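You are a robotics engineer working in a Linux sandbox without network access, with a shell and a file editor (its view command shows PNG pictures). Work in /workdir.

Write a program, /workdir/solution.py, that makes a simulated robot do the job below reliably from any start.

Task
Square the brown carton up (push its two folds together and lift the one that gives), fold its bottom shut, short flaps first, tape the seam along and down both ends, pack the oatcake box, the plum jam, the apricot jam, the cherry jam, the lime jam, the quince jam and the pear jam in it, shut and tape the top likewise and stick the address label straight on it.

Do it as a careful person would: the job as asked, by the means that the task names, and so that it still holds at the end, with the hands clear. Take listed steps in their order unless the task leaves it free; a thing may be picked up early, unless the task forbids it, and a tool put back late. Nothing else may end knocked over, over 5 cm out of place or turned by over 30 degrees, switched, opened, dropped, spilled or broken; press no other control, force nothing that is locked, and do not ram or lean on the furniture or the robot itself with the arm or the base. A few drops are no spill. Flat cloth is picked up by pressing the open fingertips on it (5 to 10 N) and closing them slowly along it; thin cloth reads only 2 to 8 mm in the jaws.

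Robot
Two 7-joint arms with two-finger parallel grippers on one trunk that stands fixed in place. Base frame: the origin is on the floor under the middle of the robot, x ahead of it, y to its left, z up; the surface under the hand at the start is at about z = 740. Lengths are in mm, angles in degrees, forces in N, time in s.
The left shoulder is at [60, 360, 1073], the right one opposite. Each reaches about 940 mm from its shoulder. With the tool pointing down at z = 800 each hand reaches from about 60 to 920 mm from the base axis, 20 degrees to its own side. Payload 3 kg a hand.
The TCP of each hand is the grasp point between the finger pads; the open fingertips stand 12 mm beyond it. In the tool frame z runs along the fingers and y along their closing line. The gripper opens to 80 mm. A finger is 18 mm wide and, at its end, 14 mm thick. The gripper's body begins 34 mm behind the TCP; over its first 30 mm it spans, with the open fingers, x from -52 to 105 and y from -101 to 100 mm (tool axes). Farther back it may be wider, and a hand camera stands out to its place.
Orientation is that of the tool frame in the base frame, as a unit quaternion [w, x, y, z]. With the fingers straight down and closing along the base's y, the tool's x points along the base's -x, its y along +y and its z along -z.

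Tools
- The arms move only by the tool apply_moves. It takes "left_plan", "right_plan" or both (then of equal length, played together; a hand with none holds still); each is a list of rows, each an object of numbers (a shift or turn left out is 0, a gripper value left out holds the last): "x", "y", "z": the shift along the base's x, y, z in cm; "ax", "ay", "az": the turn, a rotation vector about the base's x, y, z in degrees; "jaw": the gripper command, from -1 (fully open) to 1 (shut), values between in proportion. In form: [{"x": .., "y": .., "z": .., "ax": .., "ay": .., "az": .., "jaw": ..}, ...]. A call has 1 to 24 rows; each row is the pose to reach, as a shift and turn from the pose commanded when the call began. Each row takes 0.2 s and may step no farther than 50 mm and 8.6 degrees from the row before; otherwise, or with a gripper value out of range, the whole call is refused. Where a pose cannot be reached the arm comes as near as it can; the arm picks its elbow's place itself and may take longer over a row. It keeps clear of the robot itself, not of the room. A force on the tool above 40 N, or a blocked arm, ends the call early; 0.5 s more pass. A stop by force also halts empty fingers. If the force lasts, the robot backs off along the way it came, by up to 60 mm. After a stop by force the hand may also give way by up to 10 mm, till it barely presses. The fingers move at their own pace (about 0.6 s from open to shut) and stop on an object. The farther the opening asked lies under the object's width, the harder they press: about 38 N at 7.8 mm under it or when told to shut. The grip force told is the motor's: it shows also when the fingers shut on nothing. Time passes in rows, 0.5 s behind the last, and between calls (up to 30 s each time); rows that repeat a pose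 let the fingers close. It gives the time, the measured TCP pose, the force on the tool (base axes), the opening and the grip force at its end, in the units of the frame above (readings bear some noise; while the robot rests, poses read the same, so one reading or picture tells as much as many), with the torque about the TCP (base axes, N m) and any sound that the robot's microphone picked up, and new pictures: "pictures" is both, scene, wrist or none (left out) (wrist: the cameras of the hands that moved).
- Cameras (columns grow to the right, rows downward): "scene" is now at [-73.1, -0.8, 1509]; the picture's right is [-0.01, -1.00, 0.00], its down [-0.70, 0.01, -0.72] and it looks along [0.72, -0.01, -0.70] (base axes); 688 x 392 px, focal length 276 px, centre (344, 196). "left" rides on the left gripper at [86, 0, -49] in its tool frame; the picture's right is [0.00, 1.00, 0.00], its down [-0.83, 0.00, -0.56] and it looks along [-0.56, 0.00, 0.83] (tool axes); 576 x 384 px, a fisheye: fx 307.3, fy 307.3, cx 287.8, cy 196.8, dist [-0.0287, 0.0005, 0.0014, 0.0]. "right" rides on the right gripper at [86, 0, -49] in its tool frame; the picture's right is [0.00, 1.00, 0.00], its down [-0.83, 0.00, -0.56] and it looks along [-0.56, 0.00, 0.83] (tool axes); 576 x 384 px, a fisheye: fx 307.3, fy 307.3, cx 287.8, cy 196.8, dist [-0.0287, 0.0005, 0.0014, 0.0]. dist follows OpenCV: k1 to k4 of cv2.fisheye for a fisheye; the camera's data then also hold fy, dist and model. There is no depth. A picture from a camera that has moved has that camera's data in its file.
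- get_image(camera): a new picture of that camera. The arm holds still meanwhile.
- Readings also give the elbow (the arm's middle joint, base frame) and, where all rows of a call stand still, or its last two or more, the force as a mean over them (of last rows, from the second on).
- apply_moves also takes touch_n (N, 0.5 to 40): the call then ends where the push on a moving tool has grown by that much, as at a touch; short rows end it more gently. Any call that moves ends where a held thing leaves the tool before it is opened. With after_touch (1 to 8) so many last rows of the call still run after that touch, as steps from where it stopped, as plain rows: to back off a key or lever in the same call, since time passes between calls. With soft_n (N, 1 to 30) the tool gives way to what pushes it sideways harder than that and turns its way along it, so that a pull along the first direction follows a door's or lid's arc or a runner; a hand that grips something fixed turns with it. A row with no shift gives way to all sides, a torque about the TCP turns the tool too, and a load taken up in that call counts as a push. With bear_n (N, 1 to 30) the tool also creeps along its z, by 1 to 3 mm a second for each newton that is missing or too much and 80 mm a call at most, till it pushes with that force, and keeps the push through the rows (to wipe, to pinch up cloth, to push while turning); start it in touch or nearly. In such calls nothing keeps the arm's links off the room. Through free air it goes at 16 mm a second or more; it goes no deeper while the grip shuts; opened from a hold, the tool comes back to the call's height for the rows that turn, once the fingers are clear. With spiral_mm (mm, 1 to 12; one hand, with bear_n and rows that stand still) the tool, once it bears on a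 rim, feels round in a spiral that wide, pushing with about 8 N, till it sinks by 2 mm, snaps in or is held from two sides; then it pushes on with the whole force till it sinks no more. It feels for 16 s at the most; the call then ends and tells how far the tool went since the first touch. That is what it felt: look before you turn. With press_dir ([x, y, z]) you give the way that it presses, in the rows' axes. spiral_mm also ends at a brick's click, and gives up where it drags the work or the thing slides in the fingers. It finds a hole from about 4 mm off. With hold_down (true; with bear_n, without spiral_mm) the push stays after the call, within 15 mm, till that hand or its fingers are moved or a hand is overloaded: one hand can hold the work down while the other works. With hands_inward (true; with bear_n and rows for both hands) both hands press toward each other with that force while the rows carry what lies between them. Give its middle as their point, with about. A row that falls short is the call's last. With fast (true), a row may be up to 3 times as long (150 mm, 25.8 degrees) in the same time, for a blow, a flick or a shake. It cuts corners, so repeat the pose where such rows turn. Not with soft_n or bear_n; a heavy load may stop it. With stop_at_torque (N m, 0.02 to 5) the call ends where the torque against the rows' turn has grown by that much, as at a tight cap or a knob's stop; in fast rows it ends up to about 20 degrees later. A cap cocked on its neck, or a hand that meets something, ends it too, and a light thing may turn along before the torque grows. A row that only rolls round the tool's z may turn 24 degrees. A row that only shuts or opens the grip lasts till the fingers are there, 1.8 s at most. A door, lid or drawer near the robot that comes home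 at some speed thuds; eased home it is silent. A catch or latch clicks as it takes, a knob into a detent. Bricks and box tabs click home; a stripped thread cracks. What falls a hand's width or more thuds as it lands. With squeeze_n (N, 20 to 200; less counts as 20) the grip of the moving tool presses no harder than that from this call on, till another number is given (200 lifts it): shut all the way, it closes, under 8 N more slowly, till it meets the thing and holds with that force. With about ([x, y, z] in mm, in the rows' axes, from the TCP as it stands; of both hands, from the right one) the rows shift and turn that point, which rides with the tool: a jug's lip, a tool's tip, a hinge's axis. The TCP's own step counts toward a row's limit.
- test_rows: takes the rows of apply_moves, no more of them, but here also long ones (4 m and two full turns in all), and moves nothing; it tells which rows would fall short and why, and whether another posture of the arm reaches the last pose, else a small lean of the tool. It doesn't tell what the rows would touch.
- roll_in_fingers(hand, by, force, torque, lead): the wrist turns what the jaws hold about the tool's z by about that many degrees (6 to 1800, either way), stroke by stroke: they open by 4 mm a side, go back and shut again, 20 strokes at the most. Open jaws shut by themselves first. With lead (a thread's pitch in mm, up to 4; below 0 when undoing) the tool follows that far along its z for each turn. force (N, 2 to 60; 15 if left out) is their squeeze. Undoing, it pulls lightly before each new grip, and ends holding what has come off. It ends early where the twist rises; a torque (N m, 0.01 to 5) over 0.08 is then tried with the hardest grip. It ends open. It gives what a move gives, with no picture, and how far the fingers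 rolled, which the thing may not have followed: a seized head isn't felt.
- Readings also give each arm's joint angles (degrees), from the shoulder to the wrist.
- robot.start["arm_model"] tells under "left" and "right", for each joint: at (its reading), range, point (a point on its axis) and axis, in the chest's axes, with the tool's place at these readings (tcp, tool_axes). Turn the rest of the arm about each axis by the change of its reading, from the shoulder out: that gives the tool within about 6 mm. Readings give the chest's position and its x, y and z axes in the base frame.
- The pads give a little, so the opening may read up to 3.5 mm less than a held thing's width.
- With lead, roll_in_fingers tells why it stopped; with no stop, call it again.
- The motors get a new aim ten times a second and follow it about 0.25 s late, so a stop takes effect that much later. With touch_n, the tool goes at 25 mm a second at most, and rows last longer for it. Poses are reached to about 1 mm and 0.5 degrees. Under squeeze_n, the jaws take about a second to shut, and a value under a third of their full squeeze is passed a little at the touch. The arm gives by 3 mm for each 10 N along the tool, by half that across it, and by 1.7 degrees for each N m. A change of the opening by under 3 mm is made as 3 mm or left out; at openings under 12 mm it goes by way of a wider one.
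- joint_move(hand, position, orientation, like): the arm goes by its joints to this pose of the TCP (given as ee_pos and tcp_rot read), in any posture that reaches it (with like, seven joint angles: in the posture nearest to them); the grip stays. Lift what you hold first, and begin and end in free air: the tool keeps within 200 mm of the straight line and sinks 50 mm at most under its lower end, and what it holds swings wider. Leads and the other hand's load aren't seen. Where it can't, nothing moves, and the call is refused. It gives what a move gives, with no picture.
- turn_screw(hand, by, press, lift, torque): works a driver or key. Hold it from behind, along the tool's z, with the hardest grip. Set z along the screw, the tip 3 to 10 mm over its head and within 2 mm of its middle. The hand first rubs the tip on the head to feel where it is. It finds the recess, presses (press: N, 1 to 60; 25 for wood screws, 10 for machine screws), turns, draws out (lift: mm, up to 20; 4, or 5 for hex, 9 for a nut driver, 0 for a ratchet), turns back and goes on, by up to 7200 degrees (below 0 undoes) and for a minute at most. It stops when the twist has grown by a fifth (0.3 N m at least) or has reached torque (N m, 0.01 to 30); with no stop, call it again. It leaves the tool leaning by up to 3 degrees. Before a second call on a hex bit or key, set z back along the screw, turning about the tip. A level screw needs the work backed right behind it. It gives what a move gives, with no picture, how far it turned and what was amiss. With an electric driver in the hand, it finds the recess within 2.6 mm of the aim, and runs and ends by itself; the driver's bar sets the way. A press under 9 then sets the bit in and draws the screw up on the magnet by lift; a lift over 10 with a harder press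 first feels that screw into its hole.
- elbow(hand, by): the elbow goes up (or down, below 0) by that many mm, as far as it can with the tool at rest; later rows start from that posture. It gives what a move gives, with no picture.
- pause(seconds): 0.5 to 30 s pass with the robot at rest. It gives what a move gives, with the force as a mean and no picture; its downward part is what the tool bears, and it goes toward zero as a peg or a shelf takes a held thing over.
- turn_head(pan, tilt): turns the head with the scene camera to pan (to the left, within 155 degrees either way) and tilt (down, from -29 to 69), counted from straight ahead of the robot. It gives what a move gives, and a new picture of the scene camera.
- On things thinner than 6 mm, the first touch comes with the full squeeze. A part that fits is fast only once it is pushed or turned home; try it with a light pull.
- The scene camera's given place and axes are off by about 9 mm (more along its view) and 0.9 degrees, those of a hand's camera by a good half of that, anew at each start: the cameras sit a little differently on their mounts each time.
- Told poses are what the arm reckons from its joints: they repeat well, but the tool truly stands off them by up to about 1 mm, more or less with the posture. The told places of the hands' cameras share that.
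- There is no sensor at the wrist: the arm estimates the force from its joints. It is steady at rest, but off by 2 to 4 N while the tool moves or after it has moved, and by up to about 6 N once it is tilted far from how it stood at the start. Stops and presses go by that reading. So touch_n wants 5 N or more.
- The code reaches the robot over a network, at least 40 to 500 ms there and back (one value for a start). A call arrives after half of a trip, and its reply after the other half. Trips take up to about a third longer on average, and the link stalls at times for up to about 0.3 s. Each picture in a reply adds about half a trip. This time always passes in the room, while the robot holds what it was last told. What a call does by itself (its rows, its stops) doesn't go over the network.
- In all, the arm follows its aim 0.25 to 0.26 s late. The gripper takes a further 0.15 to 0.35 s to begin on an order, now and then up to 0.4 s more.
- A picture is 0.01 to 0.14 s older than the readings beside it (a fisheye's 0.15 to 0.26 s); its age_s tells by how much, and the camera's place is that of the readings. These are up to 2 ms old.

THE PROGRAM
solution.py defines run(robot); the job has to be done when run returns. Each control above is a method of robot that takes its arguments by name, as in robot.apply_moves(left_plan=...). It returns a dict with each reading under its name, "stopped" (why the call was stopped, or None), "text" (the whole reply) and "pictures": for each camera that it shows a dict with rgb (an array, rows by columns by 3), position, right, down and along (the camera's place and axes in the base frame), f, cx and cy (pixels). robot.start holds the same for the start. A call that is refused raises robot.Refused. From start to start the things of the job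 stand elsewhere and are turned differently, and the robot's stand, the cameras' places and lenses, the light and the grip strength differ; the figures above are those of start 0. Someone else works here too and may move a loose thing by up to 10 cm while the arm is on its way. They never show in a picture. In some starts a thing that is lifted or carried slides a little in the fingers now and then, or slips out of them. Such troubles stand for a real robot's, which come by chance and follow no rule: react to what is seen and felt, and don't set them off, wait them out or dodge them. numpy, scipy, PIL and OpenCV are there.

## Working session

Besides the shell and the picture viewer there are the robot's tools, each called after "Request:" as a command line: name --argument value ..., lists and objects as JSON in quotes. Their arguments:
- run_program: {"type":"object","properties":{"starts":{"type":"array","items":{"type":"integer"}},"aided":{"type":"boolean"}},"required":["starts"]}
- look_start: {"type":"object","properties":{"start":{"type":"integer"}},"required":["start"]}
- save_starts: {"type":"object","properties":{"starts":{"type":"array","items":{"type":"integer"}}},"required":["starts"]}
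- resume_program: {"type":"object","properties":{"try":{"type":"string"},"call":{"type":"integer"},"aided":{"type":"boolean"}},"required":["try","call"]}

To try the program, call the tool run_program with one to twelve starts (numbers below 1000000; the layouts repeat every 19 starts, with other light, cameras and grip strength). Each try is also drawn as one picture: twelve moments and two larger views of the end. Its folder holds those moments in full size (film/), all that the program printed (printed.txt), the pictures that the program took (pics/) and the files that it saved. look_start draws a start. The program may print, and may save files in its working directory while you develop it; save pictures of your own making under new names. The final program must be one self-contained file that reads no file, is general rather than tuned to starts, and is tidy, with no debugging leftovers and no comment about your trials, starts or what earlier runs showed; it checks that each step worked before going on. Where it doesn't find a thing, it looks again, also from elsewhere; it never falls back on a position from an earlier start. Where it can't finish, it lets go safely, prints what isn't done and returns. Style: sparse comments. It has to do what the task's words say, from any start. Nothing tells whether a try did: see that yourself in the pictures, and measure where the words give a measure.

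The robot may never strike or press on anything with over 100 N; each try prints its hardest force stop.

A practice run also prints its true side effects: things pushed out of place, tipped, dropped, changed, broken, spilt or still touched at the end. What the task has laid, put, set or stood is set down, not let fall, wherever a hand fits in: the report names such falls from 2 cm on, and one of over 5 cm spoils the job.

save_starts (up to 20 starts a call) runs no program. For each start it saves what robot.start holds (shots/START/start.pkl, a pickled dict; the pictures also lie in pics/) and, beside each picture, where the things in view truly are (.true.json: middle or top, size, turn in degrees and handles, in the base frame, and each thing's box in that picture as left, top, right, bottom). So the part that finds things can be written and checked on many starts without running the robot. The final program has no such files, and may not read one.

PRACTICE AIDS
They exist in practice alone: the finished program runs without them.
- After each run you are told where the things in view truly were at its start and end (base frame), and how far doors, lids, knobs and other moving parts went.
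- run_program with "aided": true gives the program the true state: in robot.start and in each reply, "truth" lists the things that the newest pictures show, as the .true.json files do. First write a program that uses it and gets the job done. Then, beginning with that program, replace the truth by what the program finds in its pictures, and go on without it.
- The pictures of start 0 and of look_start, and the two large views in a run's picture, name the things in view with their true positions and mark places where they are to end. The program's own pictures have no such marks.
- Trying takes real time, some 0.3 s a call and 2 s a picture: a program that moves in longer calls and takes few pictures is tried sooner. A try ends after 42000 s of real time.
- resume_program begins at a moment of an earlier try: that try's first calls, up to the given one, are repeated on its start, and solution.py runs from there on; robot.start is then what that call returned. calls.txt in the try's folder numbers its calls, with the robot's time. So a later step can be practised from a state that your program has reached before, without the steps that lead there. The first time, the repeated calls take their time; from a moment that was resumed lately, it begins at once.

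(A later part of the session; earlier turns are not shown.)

```bash
cd /workdir/src; cat p3_pilot.py p4_moves.py
```

```text
# ---------------------------------------------------------------- routes

BODY = np.array([(i * x, y, z) for x, half, z in ((20, 103, -35), (30, 96, -78), (24, 103, -112))
                 for i in (-1, 1) for y in np.linspace(-half, half, 7)]
                + [(x, y, z) for x, z in ((-52, -40), (45, -55), (73, -51), (101, -56), (108, -85), (-45, -160), (45, -160))
                   for y in (-24, 0, 24)] + [(-35, -72, -128), (-72, -35, -128), (-52, -52, -150)])
AMPLE = 20
Way = namedtuple('Way', 'margin plain top entry arc postures')


def hand_points(opening):
    fingers = [(x, side * (opening / 2 + t), z) for side in (-1, 1) for x in (-9, 9)
               for t, z in ((0, 12), (14, 12), (0, -12), (20, -12), (26, -30))]
    return np.r_[BODY, fingers]


def raised(waypoint, z):
    return (vec(*waypoint[0][:2], max(z, waypoint[0][2])), *waypoint[1:])


def densify(path):
    return [path[0]] + [row[0] for row in subdivide([path], 50, 10)]


class Pilot(Bot):
    """Finds ways through free air, and postures that keep the arms off the room."""

    def __init__(self, robot):
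        super().__init__(robot)
        chest = vec(*robot.start['chest position'])
        self.arms = {h: Arm(robot.start['arm_model'][h], chest) for h in SIDES}
        self.table, self.half_width = BASE, 600
        self.things = []
        self.load = {h: np.zeros((0, 3)) for h in SIDES}

    def gap(self, P, skip=None):
        """How far points are from the side walls and from all things but one."""
        return np.min([self.half_width + 15 - abs(self.table.local(P)[..., 1])]
                      + [thing.gap(P) for thing in self.things if thing is not skip], 0)

    def room(self, hand, p, R, opening=80, skip=None):
        """How far a hand and its load stay from walls and things at these poses."""
        P = p[..., None, :] + np.r_[hand_points(opening), self.load[hand]] @ R.swapaxes(-1, -2)
        return self.gap(P, skip).min(-1)

    def room_along(self, hand, path, **options):
        return self.room(hand, np.array([w[0] for w in path]), np.array([w[1] for w in path]), **options).min()

    def margin(self, hand, q):
        P, radii = self.arms[hand].links(q)
        gap = np.minimum(self.gap(P), P[..., 2] - TABLE) - radii
        trunk = np.hypot(P[..., 0], P[..., 1]).min(1) - 190
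        return np.minimum(np.minimum(gap.min(1), trunk), 3 * self.arms[hand].slack(q))

    def trace(self, hand, q, path):
        """Follows a path from many postures at once. Gives the last postures and the least margins."""
        least = np.inf
        for w in path:
            q, miss = self.arms[hand].follow(q, *w[:2])
            least = np.minimum(least, self.margin(hand, q) - 20 * np.maximum(miss - 1, 0))
        return q, least

    def postures(self, hand, p, R):
        arm = self.arms[hand]
        share = np.random.default_rng(0).uniform(.15, .85, (160, 7))
        q, miss = arm.follow(arm.low + (arm.high - arm.low) * share, p, R, rounds=25)
        return q[(miss < .5) & (self.margin(hand, q) > 0)]

    def apart(self, hand, p, R):
        """How far a hand and its load stay from the other arm at these poses."""
        other = LEFT if hand == RIGHT else RIGHT
        balls, radii = self.arms[other].links(self.joints(other)[None])
        tcp, axes = self.pose(other)
        balls, radii = np.r_[balls[0], tcp + BODY[::3] @ axes.T], np.r_[radii, [25] * len(BODY[::3])]
        P = p[..., None, :] + np.r_[BODY[::2], self.load[hand]] @ R.swapaxes(-1, -2)
        return (np.linalg.norm(P[..., None, :] - balls, axis=-1) - radii).min((-1, -2))

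    def flight(self, hand, start, goal, spare):
        """Poses from over start to over goal, as low as they pass all things with room to spare."""
        def lowest(start, goal):
            for z in min(start[0][2], goal[0][2]) + np.arange(0, 500, 20):
                poses = [raised(start, z)] + swing(hand, raised(start, z), raised(goal, z))
                P = np.array([p + np.r_[hand_points(80), self.load[hand]] @ R.T for p, R, *_ in poses])
                if min([P[..., 2].min() - JAR_TOP] + [thing.gap(P).min() for thing in self.things]) > spare:
                    break
            return poses[:-1] + [raised(goal, z)]

        return lowest(lowest(start, start)[0], lowest(goal, goal)[0])

    def plan(self, hand, path, like=None):
        """A way to a path's start, at some height over things."""
        ways = []
        for spare in 18, 70:
            ways.append(self.way_along(hand, self.flight(hand, self.aim[hand], path[0], spare), path, like))
            if ways[-1].margin > 12:
                break
        return max(ways, key=lambda way: way.margin)

    def way_along(self, hand, flight, path, like):
        """Goes straight if the arm can do the whole path after that,
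        else along an arc or by the joints into a better posture. Plain is the margin without the joints' move."""
        top, entry = flight[0], flight[-1]
        onward = densify([entry] + path)
        q, _ = self.trace(hand, self.joints(hand)[None], densify([self.aim[hand], top]))

        def judge(flight):
            there, margin = self.trace(hand, q, flight)
            after = self.trace(hand, there, onward)[1][0]
            return (min(margin[0], self.room_along(hand, flight) + 2), there,
                    after if like is None or norm(there - like) < 120 else min(after, 0))

        during, _, after = judge(flight)
        straight = Way(min(during, after), min(during, after), top, entry, [], [])
        Q = self.postures(hand, *entry[:2]) if straight.margin < AMPLE else []
        if not len(Q):
            return straight
        between = q + (Q - q) * np.linspace(0, 1, 15)[1:, None, None]
        margins = self.trace(hand, Q, onward)[1]
        for joints, middle in zip(between[:-1], sin(np.linspace(0, 180, 15)[1:])):
            p, R, _, _ = self.arms[hand].forward(joints)
            stray = middle * abs(Q - q)[:, :3].max(1) / 4
            margins = np.min([margins, self.margin(hand, joints) - stray, self.room(hand, p, R) - 5,
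                              self.apart(hand, p, R), p[:, 2] - min(top[0][2], entry[0][2]) + 75], 0)
        merit = (np.minimum(margins, 2 * AMPLE) - .25 * np.maximum(abs(Q[:, [0, 2]]) - 70, 0).sum(1)
                 - .08 * np.linalg.norm(Q - (q if like is None else like), axis=1))
        if like is not None:
            merit[np.linalg.norm(Q - like, axis=1) > 120] -= 100
        best = np.argsort(-merit)[:5]
        if margins[best[0]] < straight.margin + 3:
            return straight
        arc = densify([top] + list(zip(*self.arms[hand].forward(between[:, best[0]])[:2])))
        during, there, after = judge(arc)
        if during < 5 or norm(there - Q[best[0]]) > 120:
            return straight._replace(margin=margins[best[0]], postures=Q[best])
        return Way(margins[best[0]], after, top, entry, arc, Q[best] if after < min(AMPLE, margins[best[0]] - 5) else [])

    def travel(self, paths, frame=BASE, like=None, detour=False):
        """Brings each hand to the start of its path, in a posture that can do the rest."""
        paths = {h: [frame.pose(*w) for w in path] for h, path in paths.items()}
        ways = {}
        for h, path in paths.items():
            way = self.plan(h, path, like)
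            if way.margin < 0 or not self.change_posture(h, way):
                if not detour:
                    self.travel({h: [(vec(520, SIDES[h] * 290, 1060), DOWN)]}, detour=True)
                    way = self.plan(h, path, like)
                require(way.margin > min(0, self.margin(h, self.joints(h)[None])[0]) - 5 and self.change_posture(h, way),
                        'no safe way for the arm')
            ways[h] = way
        self.glide({h: way.top for h, way in ways.items() if not way.arc and not len(way.postures)})
        flights = {h: [(*w, *way.entry[2:]) for w in swing(h, self.aim[h], way.entry)] + paths[h][:1] for h, way in ways.items()}
        self.play(flights, step=47, degrees=8)

    def glide(self, goals):
        if any(norm(w[0] - self.aim[h][0]) > 3 for h, w in goals.items()):
            self.play({h: [w] for h, w in goals.items()})

    def change_posture(self, hand, way):
        if way.arc or len(way.postures):
            self.play({hand: way.arc or [way.top]})
        for like in way.postures:
            with suppress(self.robot.Refused):
                self.reposture(hand, *way.entry[:2], like)
                return True
        return not len(way.postures) or way.plain > 3

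    def mind_elbow(self, hand, path, frame):
        """Raises the elbow if it would swing into the room along a path."""
        if self.trace(hand, self.joints(hand)[None], densify([self.aim[hand]] + [frame.pose(*w) for w in path]))[1][0] < AMPLE:
            self.state = self.robot.elbow(hand=hand, by=80)


# ---------------------------------------------------------------- manoeuvres, in the carton's frame
# Its seam runs along y. A manoeuvre gives one hand's legs, each a list of waypoints.

LONG, SHORT, FLAP = 87, 122, 85              # hinges from the middle; a flap's length
RIM, HIGH_RIM = TABLE + 99, TABLE + 183      # the short flaps' hinges: top up, bottom up
LONG_RIM, LID = 4, 6                         # the long flaps' hinges and their top, over that


def lengthwise(side, lean):
    return Rx(-side * lean) @ DOWN


def crosswise(side, lean):
    return Rx(-side * lean) @ Rz(-side * 90) @ DOWN


def level(side, roll, dip):
    return Ry(-roll) @ tool((0, -side * cos(dip), -sin(dip)), (0, 0, 1))


def by_point(place, R, point, *opening):
    """The waypoint that brings a point of the tool to a place."""
    return (vec(*place) - R @ point, R, *opening)


def offset(waypoint, *shift):
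    return (waypoint[0] + shift, *waypoint[1:])


def on_flap(hinge, way, angle, reach, R, opening, finger=0):
    """A fingertip behind a flap that has folded by an angle toward a way."""
    along, behind = way * sin(angle) + UP * cos(angle), UP * sin(angle) - way * cos(angle)
    lead = np.clip(-8 * behind @ R, -1, 1)
    point = vec(9 * lead[0], finger * (opening / 2 + 7) + 7 * lead[1], 12)
    return by_point(hinge + along * reach + 2 * behind, R, point, opening)


def opening_legs(side, first, slide, sunk=10):
    """Pushes the two folds together and lifts the right one, from the angle at which the walls stand.
    On the way the hands slide the carton by (x, y, yaw)."""
    def left(angle, push):
        lean = np.interp(angle, (16, 30, 50, 80), (-8, 10, 10, 33))
        depth = np.interp(lean, (-8, 10), (6, 0))
        y = 205 - 110 * (1 - cos(angle)) + 3 * sin(angle) - push
        return by_point((0, y, TABLE + 1 + 18 * sin(max(lean, 10)) + depth * .8), crosswise(1, lean), (-9, 0, 12 - depth), 48)

    def right(angle, push):
        lean = np.interp(angle, (40, 88), (0, -40))
        depth = np.interp(angle, (0, 40, 50, 88), (7, 4, 8, 10))
        y = -35 - 110 * (1 - cos(angle)) - 170 * cos(angle) - 4 * sin(angle) + push
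        z = TABLE + np.interp(angle, (0, 5, 40, 50), (11, 5, -1, 3)) + 170 * sin(angle)
        return by_point((0, y, z), crosswise(-1, lean), (-9.5, 0, 12 - depth), 48)

    def at(angle, push=None):
        push = np.interp(angle, (8, 16, 40, 50), (14, 9, 5, 2)) if push is None else push
        return offset((left if side > 0 else right)(angle, push), 0, 25 * (1 - cos(first)), 0)

    def slid(waypoints, share=1):
        return [Frame(*vec(*slide) * share).pose(*w) for w in waypoints]

    def beyond(angle, y, z):
        return offset(top[-1], 0, 170 * (cos(102) - cos(angle)) + y, 170 * (sin(angle) - sin(102)) + z)

    beside = at(first, -14)
    top = [offset(at(88), 0, y * (side < 0), z * (side < 0)) for y, z in ((12, 0), (26, -2))]
    lift = [slid([at(a)], ramp(a, 30, 88))[0] for a in (5, 8, 12, 16, 22, 30, 40, 50, 60, 70, 80, 88) if a > first]
    if side > 0:
        clear = [offset(top[-1], 0, y, z) for y, z in ((45, 4), (90, 60), (90, 150))]
        rest = clear, clear[-1:], clear[-1:], clear[-1:]
    else:
        rest = (top[-1:], [beyond(a, 0, -sunk - 8 * ramp(a, 102, 120)) for a in range(105, 121, 5)],
                [beyond(a, 0, -sunk - 8) for a in range(125, 141, 5)],
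                [beyond(a, -14, 4) for a in range(130, 94, -5)] + [beyond(95, -74, 64)])
    return ([offset(beside, 0, 0, 110), offset(beside, 0, 0, 50)], [offset(beside, 0, 0, 20), beside, at(first)],
            lift + slid(top), *map(slid, rest))


def clasp(side, frame, z, roll, dip, half=115):
    """A hand's fingertips on the carton's end wall."""
    edge = 9 * np.sign(dip)
    return frame.pose(*by_point(vec(0, side * half, z) + Ry(-roll) @ vec(0, 0, edge), level(side, roll, dip), (edge, 0, 12), 72))


def tumbling_legs(side, start, goal, low, high, rolls, dips, carry):
    """Clasps the carton by its ends, turns it about its length and sets it down at the goal."""
    def at(share, z, half=115):
        frame = Frame(*(start.origin + (goal.origin - start.origin) * share)[:2], start.yaw + (goal.yaw - start.yaw) * share)
        return clasp(side, frame, z, np.interp(share, (0, 1), rolls), np.interp(share, np.linspace(0, 1, len(dips)), dips), half)

    return ([at(0, low + 150, 155), at(0, low + 80, 152)], [at(0, low + 20, 150), at(0, low, 140)],
            [at(0, low, 128), at(0, low, 118)],
            [at(share, carry) for share in np.linspace(0, 1, 13)] + [at(1, high + 8)], [at(1, high), at(1, high, 132)],
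            [at(1, high + 20, 150), at(1, high + 150, 158)])


def crease_short_legs(side, rim, first):
    """Folds a short flap in and past level, from the angle at which it stands."""
    R, hinge, way = lengthwise(side, 12), vec(10, side * SHORT, rim), vec(0, -side, 0)
    fold = [on_flap(hinge, way, a, np.interp(a, (0, 45, 90, 135), (58, 52, 36, 28)), R, 80, -side) for a in range(0, 106, 7)]
    lead = [offset(fold[0], 0, side * (FLAP * sin(-a) + min(5, -a / 4)), FLAP * (cos(a) - 1)) for a in np.arange(first, 0, 8)]
    start = (lead + fold)[0]
    return ([offset(start, 0, side * 30, 130), offset(start, 0, side * 15, 0)], lead + fold,
            fold[-2:-9:-2] + [offset(fold[-8], 0, side * 40, 110)])


def tuck_legs(side, rim):
    """One finger keeps a short flap down while the other draws a long flap over it."""
    end = -side

    def at(y, z, roll, opening):
        R = level(side, end * roll, 20)
        point = (-9, -end * np.sign(R[0, 1]) * (opening / 2 + 14), 12)
        return by_point((end * 29, side * y, rim + z), R, point, opening)

    def astride(angle):
        reach, roll = 58 - .22 * angle, angle
        for _ in range(4):
            out = 2 + 11.5 * abs(sin(angle - roll))
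            d = vec(LONG - 29 - reach * sin(angle) + out * cos(angle), 8 + reach * cos(angle) + out * sin(angle))
            span = np.sqrt(d @ d - 11.5 ** 2)
            roll = bearing(d) - bearing((span, 11.5))
        return at(95, -11, roll, span - 14)

    pinch = [at(95, -11, roll, 80) for roll in (18, 22, 26, 30, 34)]
    for angle in (0, 5, 10, 15, 20, 25, 30, 35, 40, 46, 52, 58, 64):
        pinch += [(*pinch[-1][:2], astride(angle)[2]), astride(angle)]
    ease = [offset(w, 0, 0, 1.5 * i) for i, w in enumerate(pinch[-2:-15:-2], 1)]
    return ([at(165, 170, 15, 80), at(160, 32, 15, 80)],
            [at(140, 32, 15, 80), at(97, 30, 15, 80), at(96, 0, 15, 80), at(95, -11, 15, 80)], pinch + ease,
            [offset(ease[-1], 0, 0, 17), offset(ease[-1], 0, side * 45, 22)], [offset(ease[-1], 0, side * 70, 120)])


def crease_long_legs(side, rim):
    end = -side
    R, hinge = crosswise(side, 28), vec(end * LONG, side * 6, rim + LONG_RIM)
    fold = [on_flap(hinge, vec(-end, 0, 0), a, 62, R, 50, -end * np.sign(R[0, 1])) for a in range(5, 91, 5)]
    return ([offset(fold[0], 0, side * 90, 80), offset(fold[0], end * 4, side * 20, 45), offset(fold[0], end * 4, 0, 0)],
            fold, [offset(fold[-1], end * 8, 0, 22), offset(fold[-1], end * 28, 0, 50)],
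            [offset(fold[-1], end * 30, side * 20, 80), offset(fold[-1], end * 30, side * 150, 130)])


def hold_legs(side, rim):
    """Both fingers of one hand press the long flaps shut. Then it lets the tape gun pass,
    and steadies the carton on the taped end."""
    top = rim + LID

    def at(angle):
        x, z = LONG - 67 * sin(angle) + 2 * cos(angle), 67 * cos(angle) + 2 * sin(angle)
        return by_point((0, side * 70, rim + LONG_RIM + z), crosswise(side, 28), (9, 0, 12), min(80, 2 * x))

    shut, R = [at(a) for a in range(45, 91, 5)], crosswise(side, 10)
    stay, over = by_point((0, -side * 45, top), R, (9, 0, 12)), (vec(-35, side * 45, top + 290), R)
    aside = (vec(-45, side * 410, top + 300), R)
    return ([offset(shut[0], 0, 0, 60), offset(shut[0], 0, 0, 8)], shut + [offset(shut[-1], 0, 0, -d) for d in (2, 4)],
            [offset(shut[-1], 0, 0, 8)],
            [(*offset(shut[-1], 0, side * 30, 48)[:2], 80), (vec(-15, side * 270, top + 150), crosswise(side, 20)), aside],
            [over, offset(stay, 0, 0, 200), offset(stay, 0, 0, 20)], [offset(stay, 0, 0, -4)],
            [offset(stay, 0, 0, 120), over], [offset(aside, 0, side * 30, 20)])


def spread_short_legs(side):
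    R, hinge = crosswise(side, 8), vec(0, side * SHORT, RIM + 2)
    fold = [on_flap(hinge, vec(0, side, 0), a, np.interp(a, (0, 30, 90), (68, 66, 62)), R, 60) for a in np.linspace(0, 115, 18)]
    return ([offset(fold[0], 0, -side * 12, 110), offset(fold[0], 0, -side * 12, 0)], fold,
            fold[15:6:-2] + [offset(fold[7], 0, 0, 90)])


def spread_long_legs(side):
    R, hinge = crosswise(side, 28), vec(side * LONG, side * 6, RIM + 6)
    fold = [on_flap(hinge, vec(side, 0, 0), a, 68, R, 30, side * np.sign(R[0, 1])) for a in range(0, 46, 5)]
    return ([offset(fold[0], -side * 10, side * 120, 110), offset(fold[0], -side * 10, side * 30, 80),
             offset(fold[0], -side * 10, 0, 0)], fold,
            fold[6::-3] + [offset(fold[0], 0, side * 30, 80), offset(fold[0], 0, side * 160, 130)])


LABEL_HOLD = tool((1, 0, -1), (0, 1, 0))


def peeling_legs():
    """In the label's frame: scoops up its free end and, once the fingers have shut, peels it off its stand."""
    legs = [(-95, 90), (-85, 30)], [(-85, 8), (-55, 6), (-46, 12), (-40, 20)], [(-50, 30)], [(-80, 150)]
    return [[(vec(x, 0, LABEL_TOP + z), LABEL_HOLD) for x, z in leg] for leg in legs]


def labelling_legs(side):
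    """Sets the hanging label's edge on the far flap, lays it down and draws the opened fingers off."""
    legs = [(3, 150), (3, 110)], [(3, 92), (10, 80), (26, 55), (38, 32), (42, 21)], [(72, 21)], [(102, 90)]
    return [[(vec(44, y, RIM + LID + z), Rz(-90) @ LABEL_HOLD) for y, z in leg] for leg in legs]


ROLLER = vec(183, -31, 0)
GUN_UPRIGHT = tool((1, 0, 0), (0, 0, 1)) @ DOWN.T
GUN_HOLD = Ry(7) @ DOWN
GUN_HANGS = vec(570, -20, 1220), GUN_UPRIGHT @ GUN_HOLD


def trimming_legs(side):
    """The tape gun sags in the fingers as it is lifted. The other hand pushes its head back till it hangs plumb."""
    legs = [(140, 190), (140, 30)], [(40, 30)], [(64, 30), (64, 220)]
    return [[(GUN_HANGS[0] + (x, side * y, -135), level(side, 0, 12), 0) for x, y in leg] for leg in legs]


def taping_legs(side, top, first=8, short=0, wide=0):
    """Rolls tape up the right wall, along the seam and down the left wall, and cuts it.
    The gun leans along each push, since the fingers bear little twist."""
    def at(y, z, lean):
        G = Rx(lean) @ GUN_UPRIGHT
        return vec(0, y, top + z) + G @ (vec(short, 0, 0) - ROLLER), G @ GUN_HOLD

    legs = ([(-165, 100, 8), (-165, 70, 18)], [(-165, -55, first)], [(-142, -55, first), (-130, -55, first)],
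            [(-130, -30, first), (-130, -6, first), (-134, 4, 20), (-134, 11, 14), (-128, 15, 8), (-114, 15, 8), (-108, 12, 8)],
            [(-22, 12, 8)], [(30, 12.3, -20), (116, 12.3, -35), (118, 11.5, -66)],
            [(y + wide, z, -66) for y, z in ((124, 11), (128, 10), (132.5, 7), (135.5, 1), (135.5, -7), (134, -13))]
            + [(130, -22, -66)], [(129, -30, -66), (129, -57, -66)],
            [(130, -57, -36), (170, -57, -45)], [(170, 100, -30), (-120, 120, -10)])
    return [[at(*w) for w in leg] for leg in legs]
```

```bash
cd /workdir/src; cat p5_carton.py; sed -n 1,330p p6_job.py
```

```text
# ---------------------------------------------------------------- seeing the carton

def lying(angles):
    """The panels of the carton on its side, its end walls at an angle to the table."""
    dy, dz = 170 * cos(angles[0]), 170 * sin(angles[0])
    ring = [(120 + dy / 2, 0), (dy / 2 - 120, 0), (-120 - dy / 2, dz + 6), (120 - dy / 2, dz + 6)]
    ring = [(y + 3 * np.sign(y), z + TABLE) for y, z in ring]
    return np.array([[(-134, *a), (134, *a), (134, *b), (-134, *b)] for a, b in zip(ring, np.roll(ring, 1, 0))])


def upright(rim):
    """The panels of the standing carton, by the angles of its left, right, far and near flap."""
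    def panels(angles):
        found = [[(-LONG, -SHORT, TABLE + 8), (LONG, -SHORT, TABLE + 8), (LONG, SHORT, TABLE + 8), (-LONG, SHORT, TABLE + 8)]]
        for out, half, width, z, angle in zip(np.array([(0, 1, 0), (0, -1, 0), (1, 0, 0), (-1, 0, 0)]),
                                              (SHORT, SHORT, LONG, LONG), (LONG, LONG, SHORT, SHORT),
                                              (rim, rim, rim + LONG_RIM, rim + LONG_RIM), angles):
            across, hinge = np.cross(UP, out), out * half + UP * z
            foot, wall = out * (half + 2) + UP * TABLE, across * (width + 2)
            tip, flap = hinge + FLAP * (UP * cos(angle) - out * sin(angle)), across * (width - 3)
            found += [[foot - wall, foot + wall, hinge + 2 * out + wall, hinge + 2 * out - wall],
                      [hinge - flap, hinge + flap, tip + flap, tip - flap]]
        return np.array(found)
    return panels


TOP_UP, BOTTOM_UP = upright(RIM), upright(HIGH_RIM)


def bounds(panels):
    return [(0, 0, abs(panels[..., 0]).max(), abs(panels[..., 1]).max(), 0, panels[..., 2].max())]


class Likeness:
    """Scores how well panels cover what is brown in a picture, and how well their borders lie on its edges."""

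    def __init__(self, view, around, cell, spare, blur, edges):
        pixels = view.project(around)
        low = np.maximum(pixels.min(0) - spare, 0)
        high = np.maximum(low + 30, np.minimum(pixels.max(0) + spare, view.clear.shape[::-1]))
        grid = np.dstack(np.meshgrid(np.arange(low[0], high[0], cell), np.arange(low[1], high[1], cell)))
        self.shape, self.eye = grid.shape[:2], view.position
        self.rays = np.float32(view.rays(grid).reshape(-1, 3).T)
        clear = sample(view.clear, grid)
        brown, light = (sample(cv2.GaussianBlur(f, (0, 0), blur), grid) for f in (view.field('brown'), view.colours[..., 2]))
        self.cover = (2 * brown - 1) * clear * ramp(light, -2.2, -1.4)
        changes = [abs(np.diff(light, axis=axis)) / .25 + abs(np.diff(brown, axis=axis)) / .5 for axis in (0, 1)]
        self.borders = [(np.tanh(c) - .3) * np.delete(clear, 0, axis) for axis, c in enumerate(changes) if edges]

    def labels(self, panels):
        """The number of the nearest panel in each direction, 0 for none."""
        corner = panels[:, 0]
        inverse = np.linalg.inv(np.stack([panels[:, 1] - corner, panels[:, 3] - corner, corner - self.eye], 2))
        labels, nearest = np.zeros(self.rays.shape[1], np.uint8), np.zeros(self.rays.shape[1], np.float32)
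        for k, (a, b, nearness) in enumerate(np.float32(inverse) @ self.rays, 1):
            hit = (np.minimum(a, b) > 0) & (np.maximum(np.maximum(a, b), nearest) < nearness)
            labels[hit], nearest[hit] = k, nearness[hit]
        return labels.reshape(self.shape)

    def score(self, panels):
        labels = self.labels(panels)
        return self.cover[labels > 0].sum() + sum(b[np.diff(labels, axis=axis) > 0].sum() for axis, b in enumerate(self.borders))

    def match(self, panels):
        """From -1 to 1: how brown the panels are, less how brown the band round them is."""
        inside = np.uint8(self.labels(panels) > 0)
        band = cv2.dilate(inside, np.ones((17, 17))) - inside
        return (self.cover[inside > 0].sum() / (inside.sum() + 1) - self.cover[band > 0].sum() / (band.sum() + 1)) / 2


def fit_carton(views, frame, shape, angles, choices=()):
    """The carton's frame and the angles of its shape, each out of some choices, and how well that matches."""
    def panels(x):
        return frame.moved(*x[:3]).points(shape(x[3:]))

    def best(options):
        return max(options, key=lambda x: sum(scorer.score(panels(x)) for scorer in scorers))

    def climb(x, steps):
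        for _ in range(12):
            before = x
            for step in steps:
                x = best([x, x + step, x - step])
            if x is before:
                break
        return x

    x = vec(0, 0, 0, *angles)
    steps = np.diag(vec(1, 1, .4, *[1.5] * len(angles)))[:None if len(choices) else 3]
    for size in 12, 4, 1.5:
        scorers = [Likeness(view, panels(x).reshape(-1, 3), 3, 70, 1, True) for view in views]
        for i in range(3, len(steps)):
            x = best([x] + [np.r_[x[:i], a, x[i + 1:]] for a in choices])
        x = climb(x, size * steps)
    scorers = [Likeness(view, panels(x).reshape(-1, 3), 1.5, 18, 4, False) for view in views]
    for size in 1.2, .4:
        x = climb(x, size * steps[:3])
    return frame.moved(*x[:3]), list(x[3:]), min(scorer.match(panels(x)) for scorer in scorers)


def lies_flat_at(views, frame):
    """Whether there is card under all four corners."""
    return all(sample(view.field('brown'), view.project(frame.points(np.array([[(x, y, TABLE + 6) for x in (-122, 122)]])))).min() > .5
               for view, y in zip(views, (192, -192)))


def tape_gaps(views, frame, top):
    """How many of some spots along the seam and down both ends are no more orange than the card beside them."""
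    gaps = 0
    for view, side in zip(views, (1, -1)):
        spots = [(side * y, top) for y in (10, 40, 70, 100)] + [(side * (SHORT + 2), top - z) for z in (20, 32)]
        P = frame.points(np.array([[(x, y, z) for x in (-10, 0, 10, -50, -42, 42, 50)] for y, z in spots]))
        blueness = sample(view.colours[..., 1], view.project(P))
        gaps += int((np.median(blueness[:, 3:], 1) - np.median(blueness[:, :3], 1) < .1).sum())
    return gaps


# ---------------------------------------------------------------- the job

SURVEY = ((20, 300, 1080, 0, 0), (130, 220, 1040, 55, 8), (100, 370, 940, 0, 8),
          (170, 340, 1080, -90, 12), (240, 330, 1020, -170, 8))
CAMERA = vec(86, 0, -49)
SHOULDERS = {h: vec(60, side * 360, 1073) for h, side in SIDES.items()}
TURN_UP = dict(low=TABLE + 88.5, high=TABLE + 135.5, rolls=(30, -60), dips=(12, 12), carry=TABLE + 172)
TURN_OVER = dict(low=TABLE + 107, high=TABLE + 82, rolls=(180, 0), dips=(-12, -3, -.1, -.1, .1, .1, 4, 13), carry=TABLE + 180)
SPREAD, HALF_SHUT, SHUT = [-58, -58, -18, -18], [87, 87, 44, 44], [90] * 4
# Jars at one end of the carton: x, y, the hand's yaw, its pitch on the jar, and the jar's tilt on the way in.
SLOTS = (54, 79, 0, -4, 14), (-54, 79, 180, -4, 14), (0, 72, 0, -12, 0)
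TAPING_POSTURE = vec(61, 4, -42, 139, -156, 53, -4)
BY_NECK, BY_TAIL = 14, 28                    # the hand's pitch on the tape gun, to carry it and to drag it


def stretch(hand, p, R):
    """How far the wrist must at least be from the shoulder; 719 is a straight arm."""
    x, y, z = (p - SHOULDERS[hand]) @ R
    return np.hypot(np.hypot(x, y) - 88, z - 210)


def footprint(frame, path):
    """The places on the table over which a hand comes lower than the goods' tops."""
    P = np.concatenate([frame.points(p + hand_points(w) @ R.T) for p, R, w in path])
    return P[P[:, 2] < JAR_TOP + 15] * (1, 1, 0) + UP * TABLE


def floor(frame, length, width):
    return np.array([frame.at(x, y, TABLE) for x in np.linspace(-length, length, 9) for y in np.linspace(-width, width, 9)])


def grasps(kind, pitches, cants=(0,)):
    """Ways to hold a thing, in its own frame."""
    if kind is GUN:
        return [(vec(-80 * (pitch == BY_TAIL), 0, TABLE + 29), Ry(-pitch) @ DOWN, 56) for pitch in pitches]
    return [(Rz(yaw) @ vec(-6 * np.sign(pitch) * (abs(pitch) > 45), 0, kind.top - 3 - np.clip(abs(pitch) - 12, 0, 30) / 6),
             Rz(yaw) @ Rx(cant) @ Ry(-pitch) @ DOWN, opening)
            for opening, pitch, cant, yaw in product((80, 64), pitches, cants, range(0, 360, 10 if kind is JAR else 180))]


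def within_reach(gun):
    """Where a tape gun that lies there has to be drawn, along its handle, before it can be lifted."""
    places = [gun.moved(-d, 0) for d in range(0, 150, 10)]
    return min(places, key=lambda place: max(703, stretch(RIGHT, *place.pose(*grasps(GUN, [BY_NECK])[0])[:2])))


class Job:
    def __init__(self, robot):
        self.robot, self.bot = robot, Pilot(robot)
        self.green, self.mounts = {}, {h: np.zeros(6) for h in SIDES}
        self.held, self.gun_home, self.views = {}, None, []

    # ---- looking

    def look(self, *hands):
        """Views from hands' cameras. Pictures lag, so the arms first come to rest."""
        self.robot.pause(seconds=.5)
        pictures = {h: self.robot.get_image(camera=h)['pictures'][h] for h in hands}
        for h, picture in pictures.items():
            if h not in self.green:
                self.green[h] = table_colour(picture)
        return [View(picture, self.green[h], self.mounts[h]) for h, picture in pictures.items()]

    def survey(self):
        bot = self.bot
        bot.table, bot.half_width = find_table([View(p, table_colour(p), np.zeros(6)) for p in self.robot.start['pictures'].values()])
        views = {h: [] for h in SIDES}
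        for x, y, z, yaw, pitch in SURVEY:
            bot.travel({h: [(vec(x, s * y, z), Rz(s * yaw) @ Ry(pitch) @ DOWN, 80)] for h, s in SIDES.items()}, bot.table)
            for h, view in zip(SIDES, self.look(*SIDES)):
                views[h].append(view)
        every = views[LEFT] + views[RIGHT]
        area = bot.table.moved(300, 0), 760, 1240
        self.box, self.label, self.gun, self.carton = (Thing(k, k.search(every, *area)[0][1]) for k in (BOX, LABEL, GUN, FLAT))
        bot.things = [self.box, self.label, self.gun, self.carton]

        def lids():
            found = JAR.search(every, bot.table.moved(230, 0), 500, 1200, count=12)
            return [Frame(f.x, f.y, 0) for score, f in found if score > .4 and bot.gap(f.at(0, 0, TABLE)) > 12]

        self.mounts = calibrate(views, lids()[:6])
        bot.table, bot.half_width = find_table(every)
        jars = [Thing(JAR, f) for f in (JAR.fit(every, f) for f in lids()) if f][:6]
        for thing in bot.things:
            thing.frame = thing.kind.fit(every, thing.frame) or thing.frame
        if len(jars) < 6:
            raise Trouble('not all jars are in sight')
        self.goods = [self.box] + name_jams(every, jars)
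        bot.things += jars
        self.settle()

    def settle(self):
        x = self.bot.table.x + 92
        y = -3 - .6 * (x - 620)
        spare = np.clip(y - self.bot.table.y + self.bot.half_width - 475, 0, 25)
        self.work = Frame(x, y - spare, -6 - spare / 6)
        self.slide = self.best_slide()

    def refind(self, thing, views, size=260):
        """Finds a thing at or near its last place. Tells whether it was found."""
        places = [f for score, f in thing.kind.search(views, thing.frame, size + 160, size + 160, count=4)
                  if score > .4 and f.distance(thing.frame) < size / 2 and self.bot.gap(f.at(0, 0, thing.kind.top - 15), thing) > 5]
        for place in [thing.frame] * (thing.kind is GUN) + places:
            frame = thing.kind.fit(views, place)
            if frame:
                thing.frame = frame
                return True
        return False

    def look_for(self, hand, thing):
        for z, back, yaw in ((960, 50, 0), (1040, 110, 30), (1040, 110, -30)):
            self.bot.travel({hand: [(vec(min(thing.frame.x - back, 760), np.clip(thing.frame.y, -380, 440), z), Rz(yaw) @ DOWN, 80)]})
            if self.refind(thing, self.look(hand), 400):
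                return
        raise Trouble(f'the {thing.name} is not to be found')

    def inspect(self, shape, angles):
        """Looks at the carton from its ends and finds its place and the angles of its shape."""
        for higher in 0, 90, 150:
            z = max(shape(angles)[..., 2].max() + 110, TABLE + 290) + higher
            posts = {h: self.carton.frame.pose((0, side * 250, z), crosswise(side, 14)) for h, side in SIDES.items()}
            self.bot.travel({h: [(np.clip(p, (0, -330, 0), (760, 400, 2000)), R, 80)] for h, (p, R) in posts.items()})
            self.views = self.look(*SIDES)
            frame, found, match = self.fit_carton(shape, angles, range(0, 139, 6) if shape is lying else range(-72, 91, 6))
            if match > .45:
                self.carton.frame, self.carton.blocks = frame, bounds(shape(found))
                return found
        raise Trouble('the carton is not as it should be')

    def fit_carton(self, shape, angles, choices=()):
        return fit_carton(self.views, self.carton.frame, shape, angles, choices)

    # ---- picking and placing

    def choose(self, hand, options, thing):
        """The best of some (frame, grasp) pairs for a hand, or None."""
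        bot, ranked = self.bot, []
        for rank, (frame, grasp) in enumerate(options):
            p, R, opening = frame.pose(*grasp)
            room = min(bot.room_along(hand, [(p + UP * z, R) for z in (0, 20, 50, 100)], opening=opening, skip=thing),
                       (p + BODY @ R.T)[:, 2].min() - TABLE - 10)
            twist = abs(lean_and_yaw(hand, R) - lean_and_yaw(hand, bot.aim[hand][1]))[2]
            if room > 2 and stretch(hand, p, R) < 716:
                ranked.append((min(room, 20) - max(0, stretch(hand, p, R) - 670) / 3 - twist / 25
                               - norm(lean_and_yaw(hand, R)[:2]) / 3 + opening / 4, rank))
        for _, rank in sorted(ranked, reverse=True)[:16]:
            frame, grasp = options[rank]
            if bot.plan(hand, [frame.pose(*offset(grasp, 0, 0, z)) for z in (45, 0, 45)]).margin > 5:
                return options[rank]
        return None

    def pick(self, hand, thing, pitches, cants=(0,), lift=88):
        bot = self.bot
        width, squeeze = {JAR: (49, 20), BOX: (39, 20), GUN: (22, 200)}[thing.kind]
        for _ in range(6):
            choice = self.choose(hand, [(thing.frame, g) for g in grasps(thing.kind, pitches, cants)], thing)
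            if choice is None:
                return False
            planned, grasp = choice
            bot.travel({hand: [offset(grasp, 0, 0, z) for z in (45, 0, 45)]}, planned)
            bot.glide({hand: planned.pose(*offset(grasp[:2], 0, 0, max(45, 94 - grasp[1][2] @ CAMERA)))})
            if not self.refind(thing, self.look(hand)):
                self.look_for(hand, thing)
                continue
            if thing.kind is not GUN:
                thing.frame = thing.frame.moved(0, 0, wrap(planned.yaw - thing.frame.yaw) if thing.kind is JAR
                                                else 180 * round(wrap(planned.yaw - thing.frame.yaw) / 180))
            if thing.frame.distance(planned) > 10 or abs(wrap(thing.frame.yaw - planned.yaw)) > 8:
                continue
            bot.play({hand: [offset(grasp, 0, 0, 30)]}, thing.frame)
            if not bot.feel(hand, thing.frame.at(*grasp[0]), 9) and abs(bot.grip(hand, 0, squeeze_n=squeeze) - width) < 6:
                bot.things.remove(thing)
                closing = grasp[1][:, 1]
                grasp = grasp[0], turn(np.degrees(np.cross(closing, unit(closing * (1, 1, 0))))) @ grasp[1], grasp[2]
                self.held[hand] = thing, grasp
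                bot.load[hand] = (thing.corners() - grasp[0]) @ grasp[1]
                bot.shift({hand: UP * lift}, step=16)
                return True
            bot.grip(hand, grasp[2])
            bot.shift({hand: UP * 45}, step=20)
        raise Trouble(f'the {thing.name} cannot be picked up')

    def put(self, hand, frame, pose, play, clear, blind):
        """Lowers what a hand holds till it stands, with the tool at a pose, and lets go. Tells if there was room."""
        bot = self.bot
        bot.travel({hand: [offset(pose[:2], 0, 0, z) for z in (clear, 0, clear)]}, frame)
        if blind:
            bot.play({hand: [offset(pose[:2], 0, 0, clear - blind)]}, frame, step=12, rest=1)
        bot.feel(hand, frame.at(*pose[0]) - 3 * UP, 7)
        if bot.pose(hand)[0][2] > pose[0][2] + 18:
            bot.play({hand: [offset(pose[:2], 0, 0, clear)]}, frame, step=20)
            return False
        self.let_go(hand, play, clear)
        return True

    def let_go(self, hand, play, clear):
        bot = self.bot
        bot.grip(hand, min(80, bot.width(hand) + play))
        del self.held[hand]
        bot.load[hand] = np.zeros((0, 3))
        bot.shift({hand: UP * 30}, step=12)
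        bot.shift({hand: UP * (clear - 25)})

    def put_on_table(self, hand, *zones):
        """Stands what a hand holds outside the first zone that leaves a place, else where it came from.
        Tells if it has moved."""
        thing, grasp = self.held[hand]
        for zone in *zones, None:
            places = [thing.frame] if zone is None else self.free_places(hand, thing, zone)
            while choice := self.choose(hand, [(f, (*grasp[:2], self.bot.width(hand) + 18)) for f in places], thing):
                if self.put(hand, choice[0], grasp, 14, 88, 0):
                    thing.frame = choice[0]
                    self.bot.things.append(thing)
                    return zone is not None
                places = [f for f in places if f.distance(choice[0]) > 70]
        raise Trouble(f'no place for the {thing.name}')

    def handle(self, hand, errand):
        """Does an errand with a thing in the hand, and begins anew when that slips out."""
        for _ in range(4):
            try:
                return errand()
            except Slipped:
                require(hand in self.held, 'a hand lost its hold')
                thing, _ = self.held.pop(hand)
                self.bot.load[hand] = np.zeros((0, 3))
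                self.bot.grip(hand, 80)
                thing.frame = Frame(*self.bot.pose(hand)[0][:2], thing.frame.yaw)
                self.bot.things.append(thing)
                self.look_for(hand, thing)
        raise Trouble('things keep slipping out of the fingers')

    def look_over(self):
        """Makes sure of where the loose things are now."""
        self.bot.travel({h: [(vec(40, s * 310, 1050), DOWN, 80)] for h, s in SIDES.items()}, self.bot.table)
        views = dict(zip(SIDES, self.look(*SIDES)))
        for thing in self.bot.things:
            seen, known = [views[self.hand_for(thing)]], thing.frame
            if thing is not self.carton and not thing.kind.fit(seen, known):
                if self.refind(thing, seen) and thing.frame.distance(known) < 15:
                    thing.frame = known

    def hand_for(self, thing):
        return LEFT if thing.frame.y > self.work.y else RIGHT

    def squaring_paths(self, slide):
        """Both hands' waypoints for opening the flat carton and for standing it up."""
        flat = self.carton.frame
        return {h: [flat.pose(*w) for w in sum(opening_legs(side, 0, slide), [])]
                + sum(tumbling_legs(side, flat.moved(*slide).moved(0, -47), self.work, **TURN_UP), [])
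                for h, side in SIDES.items()}

    def best_slide(self):
        """How the carton should slide while it is opened, so that the hands reach it and keep off the tools."""
        def cost(slide):
            paths = self.squaring_paths(slide)
            P = footprint(BASE, paths[LEFT] + paths[RIGHT])
            from_edge = self.bot.table.local(self.carton.frame.moved(*slide).at(0, -47, 0))[0]
            wrists = self.bot.table.local(np.array([p - 295 * R[:, 2] for p, R, _ in paths[LEFT] + paths[RIGHT]]))
            return (max([695] + [stretch(h, *w[:2]) for h in SIDES for w in paths[h]]) + norm(slide) / 100
                    + max(0, abs(wrists[:, 1]).max() + 15 - self.bot.half_width)
                    + max(0, 20 - min(thing.gap(P).min() for thing in (self.gun, self.label))) + max(0, 115 - from_edge))

        if cost((0, 0, 0)) < 698:
            return 0, 0, 0
        return min(product((0, -35, -70), (30, 0, -30, -60, -90, -120), vec(0, -.5, -1) * self.carton.frame.yaw), key=cost)

    def squaring_zone(self):
        P = [footprint(BASE, path) for path in self.squaring_paths(self.slide).values()]
        return np.concatenate(P + [floor(self.carton.frame, 136, 215), floor(self.work, 95, 130),
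                                   floor(self.carton.frame.moved(*self.slide).moved(0, -47), 136, 130)])

    def tumbling_zone(self, start, how):
        P = [footprint(BASE, sum(tumbling_legs(side, start, self.work, **how), [])) for side in SIDES.values()]
        return np.concatenate(P + [floor(self.work, 95, 130)])

    def gun_zone(self):
        near, home = within_reach(self.gun.frame), self.gun_home or self.gun.frame
        drags = [footprint(place, grasps(GUN, [BY_TAIL])) for place in (near, home) if near.distance(home) > 5]
        return np.concatenate([footprint(near, grasps(GUN, [BY_NECK])), *drags])

    def loose(self):
        return [t for t in self.goods if t in self.bot.things]

    def stand_aside(self, thing, zone):
        """Moves a thing out of a zone, if possible to where it may stay till it is packed."""
        hand = self.hand_for(thing)
        later = [self.gun_zone(), self.tumbling_zone(self.work, TURN_OVER)]
        if self.box in self.loose() and thing is not self.box:
            later += [footprint(self.box.frame, grasps(BOX, [0]))]

        def errand():
            return ((self.pick(hand, thing, (0, 15, -15, 30, -30, 42, -42, -52))
                     or self.pick(hand, thing, (0, 30, -30, 42, -42, -50), (-14, 14)))
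                    and self.put_on_table(hand, np.concatenate([zone, *later]), zone))

        return self.handle(hand, errand)

    def make_room(self, zone):
        """Stands goods aside that are in a zone, or that will be hard to reach."""
        moved = False
        for _ in range(14):
            awkward = [t for t in self.loose()
                       if t.gap(zone).min() < 18 or norm((t.frame.origin - SHOULDERS[self.hand_for(t)])[:2]) > 790]
            if awkward:
                moved = any(self.stand_aside(thing, zone) for thing in awkward)
                require(moved, f'the {awkward[0].name} is out of reach')
            elif moved:
                self.look_over()
                moved = False
            else:
                return

    def fetch(self, hand, thing, pitch):
        """Picks a thing up as it has to be held for packing; first moves it or a neighbour if need be."""
        for _ in range(4):
            if self.pick(hand, thing, (pitch,)):
                return
            ring = thing.frame.points(np.r_[disc(0, 0, TABLE, 60)[0], [UP * TABLE]])
            near = sorted(self.loose(), key=lambda t: t.frame.distance(thing.frame))
            if not any(self.stand_aside(t, ring) for t in near[:3]):
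                break
        raise Trouble(f'the {thing.name} is out of reach')

    def drag_gun(self, goal):
        """Slides the tape gun by its tail to a place that depends on where it lies."""
        require(self.pick(RIGHT, self.gun, [BY_TAIL], lift=0), 'the tape gun is out of reach')
        self.gun_home = self.gun_home or self.gun.frame
        place = goal(self.gun.frame)
        self.bot.play({RIGHT: [self.held[RIGHT][1][:2]]}, place, step=10)
```

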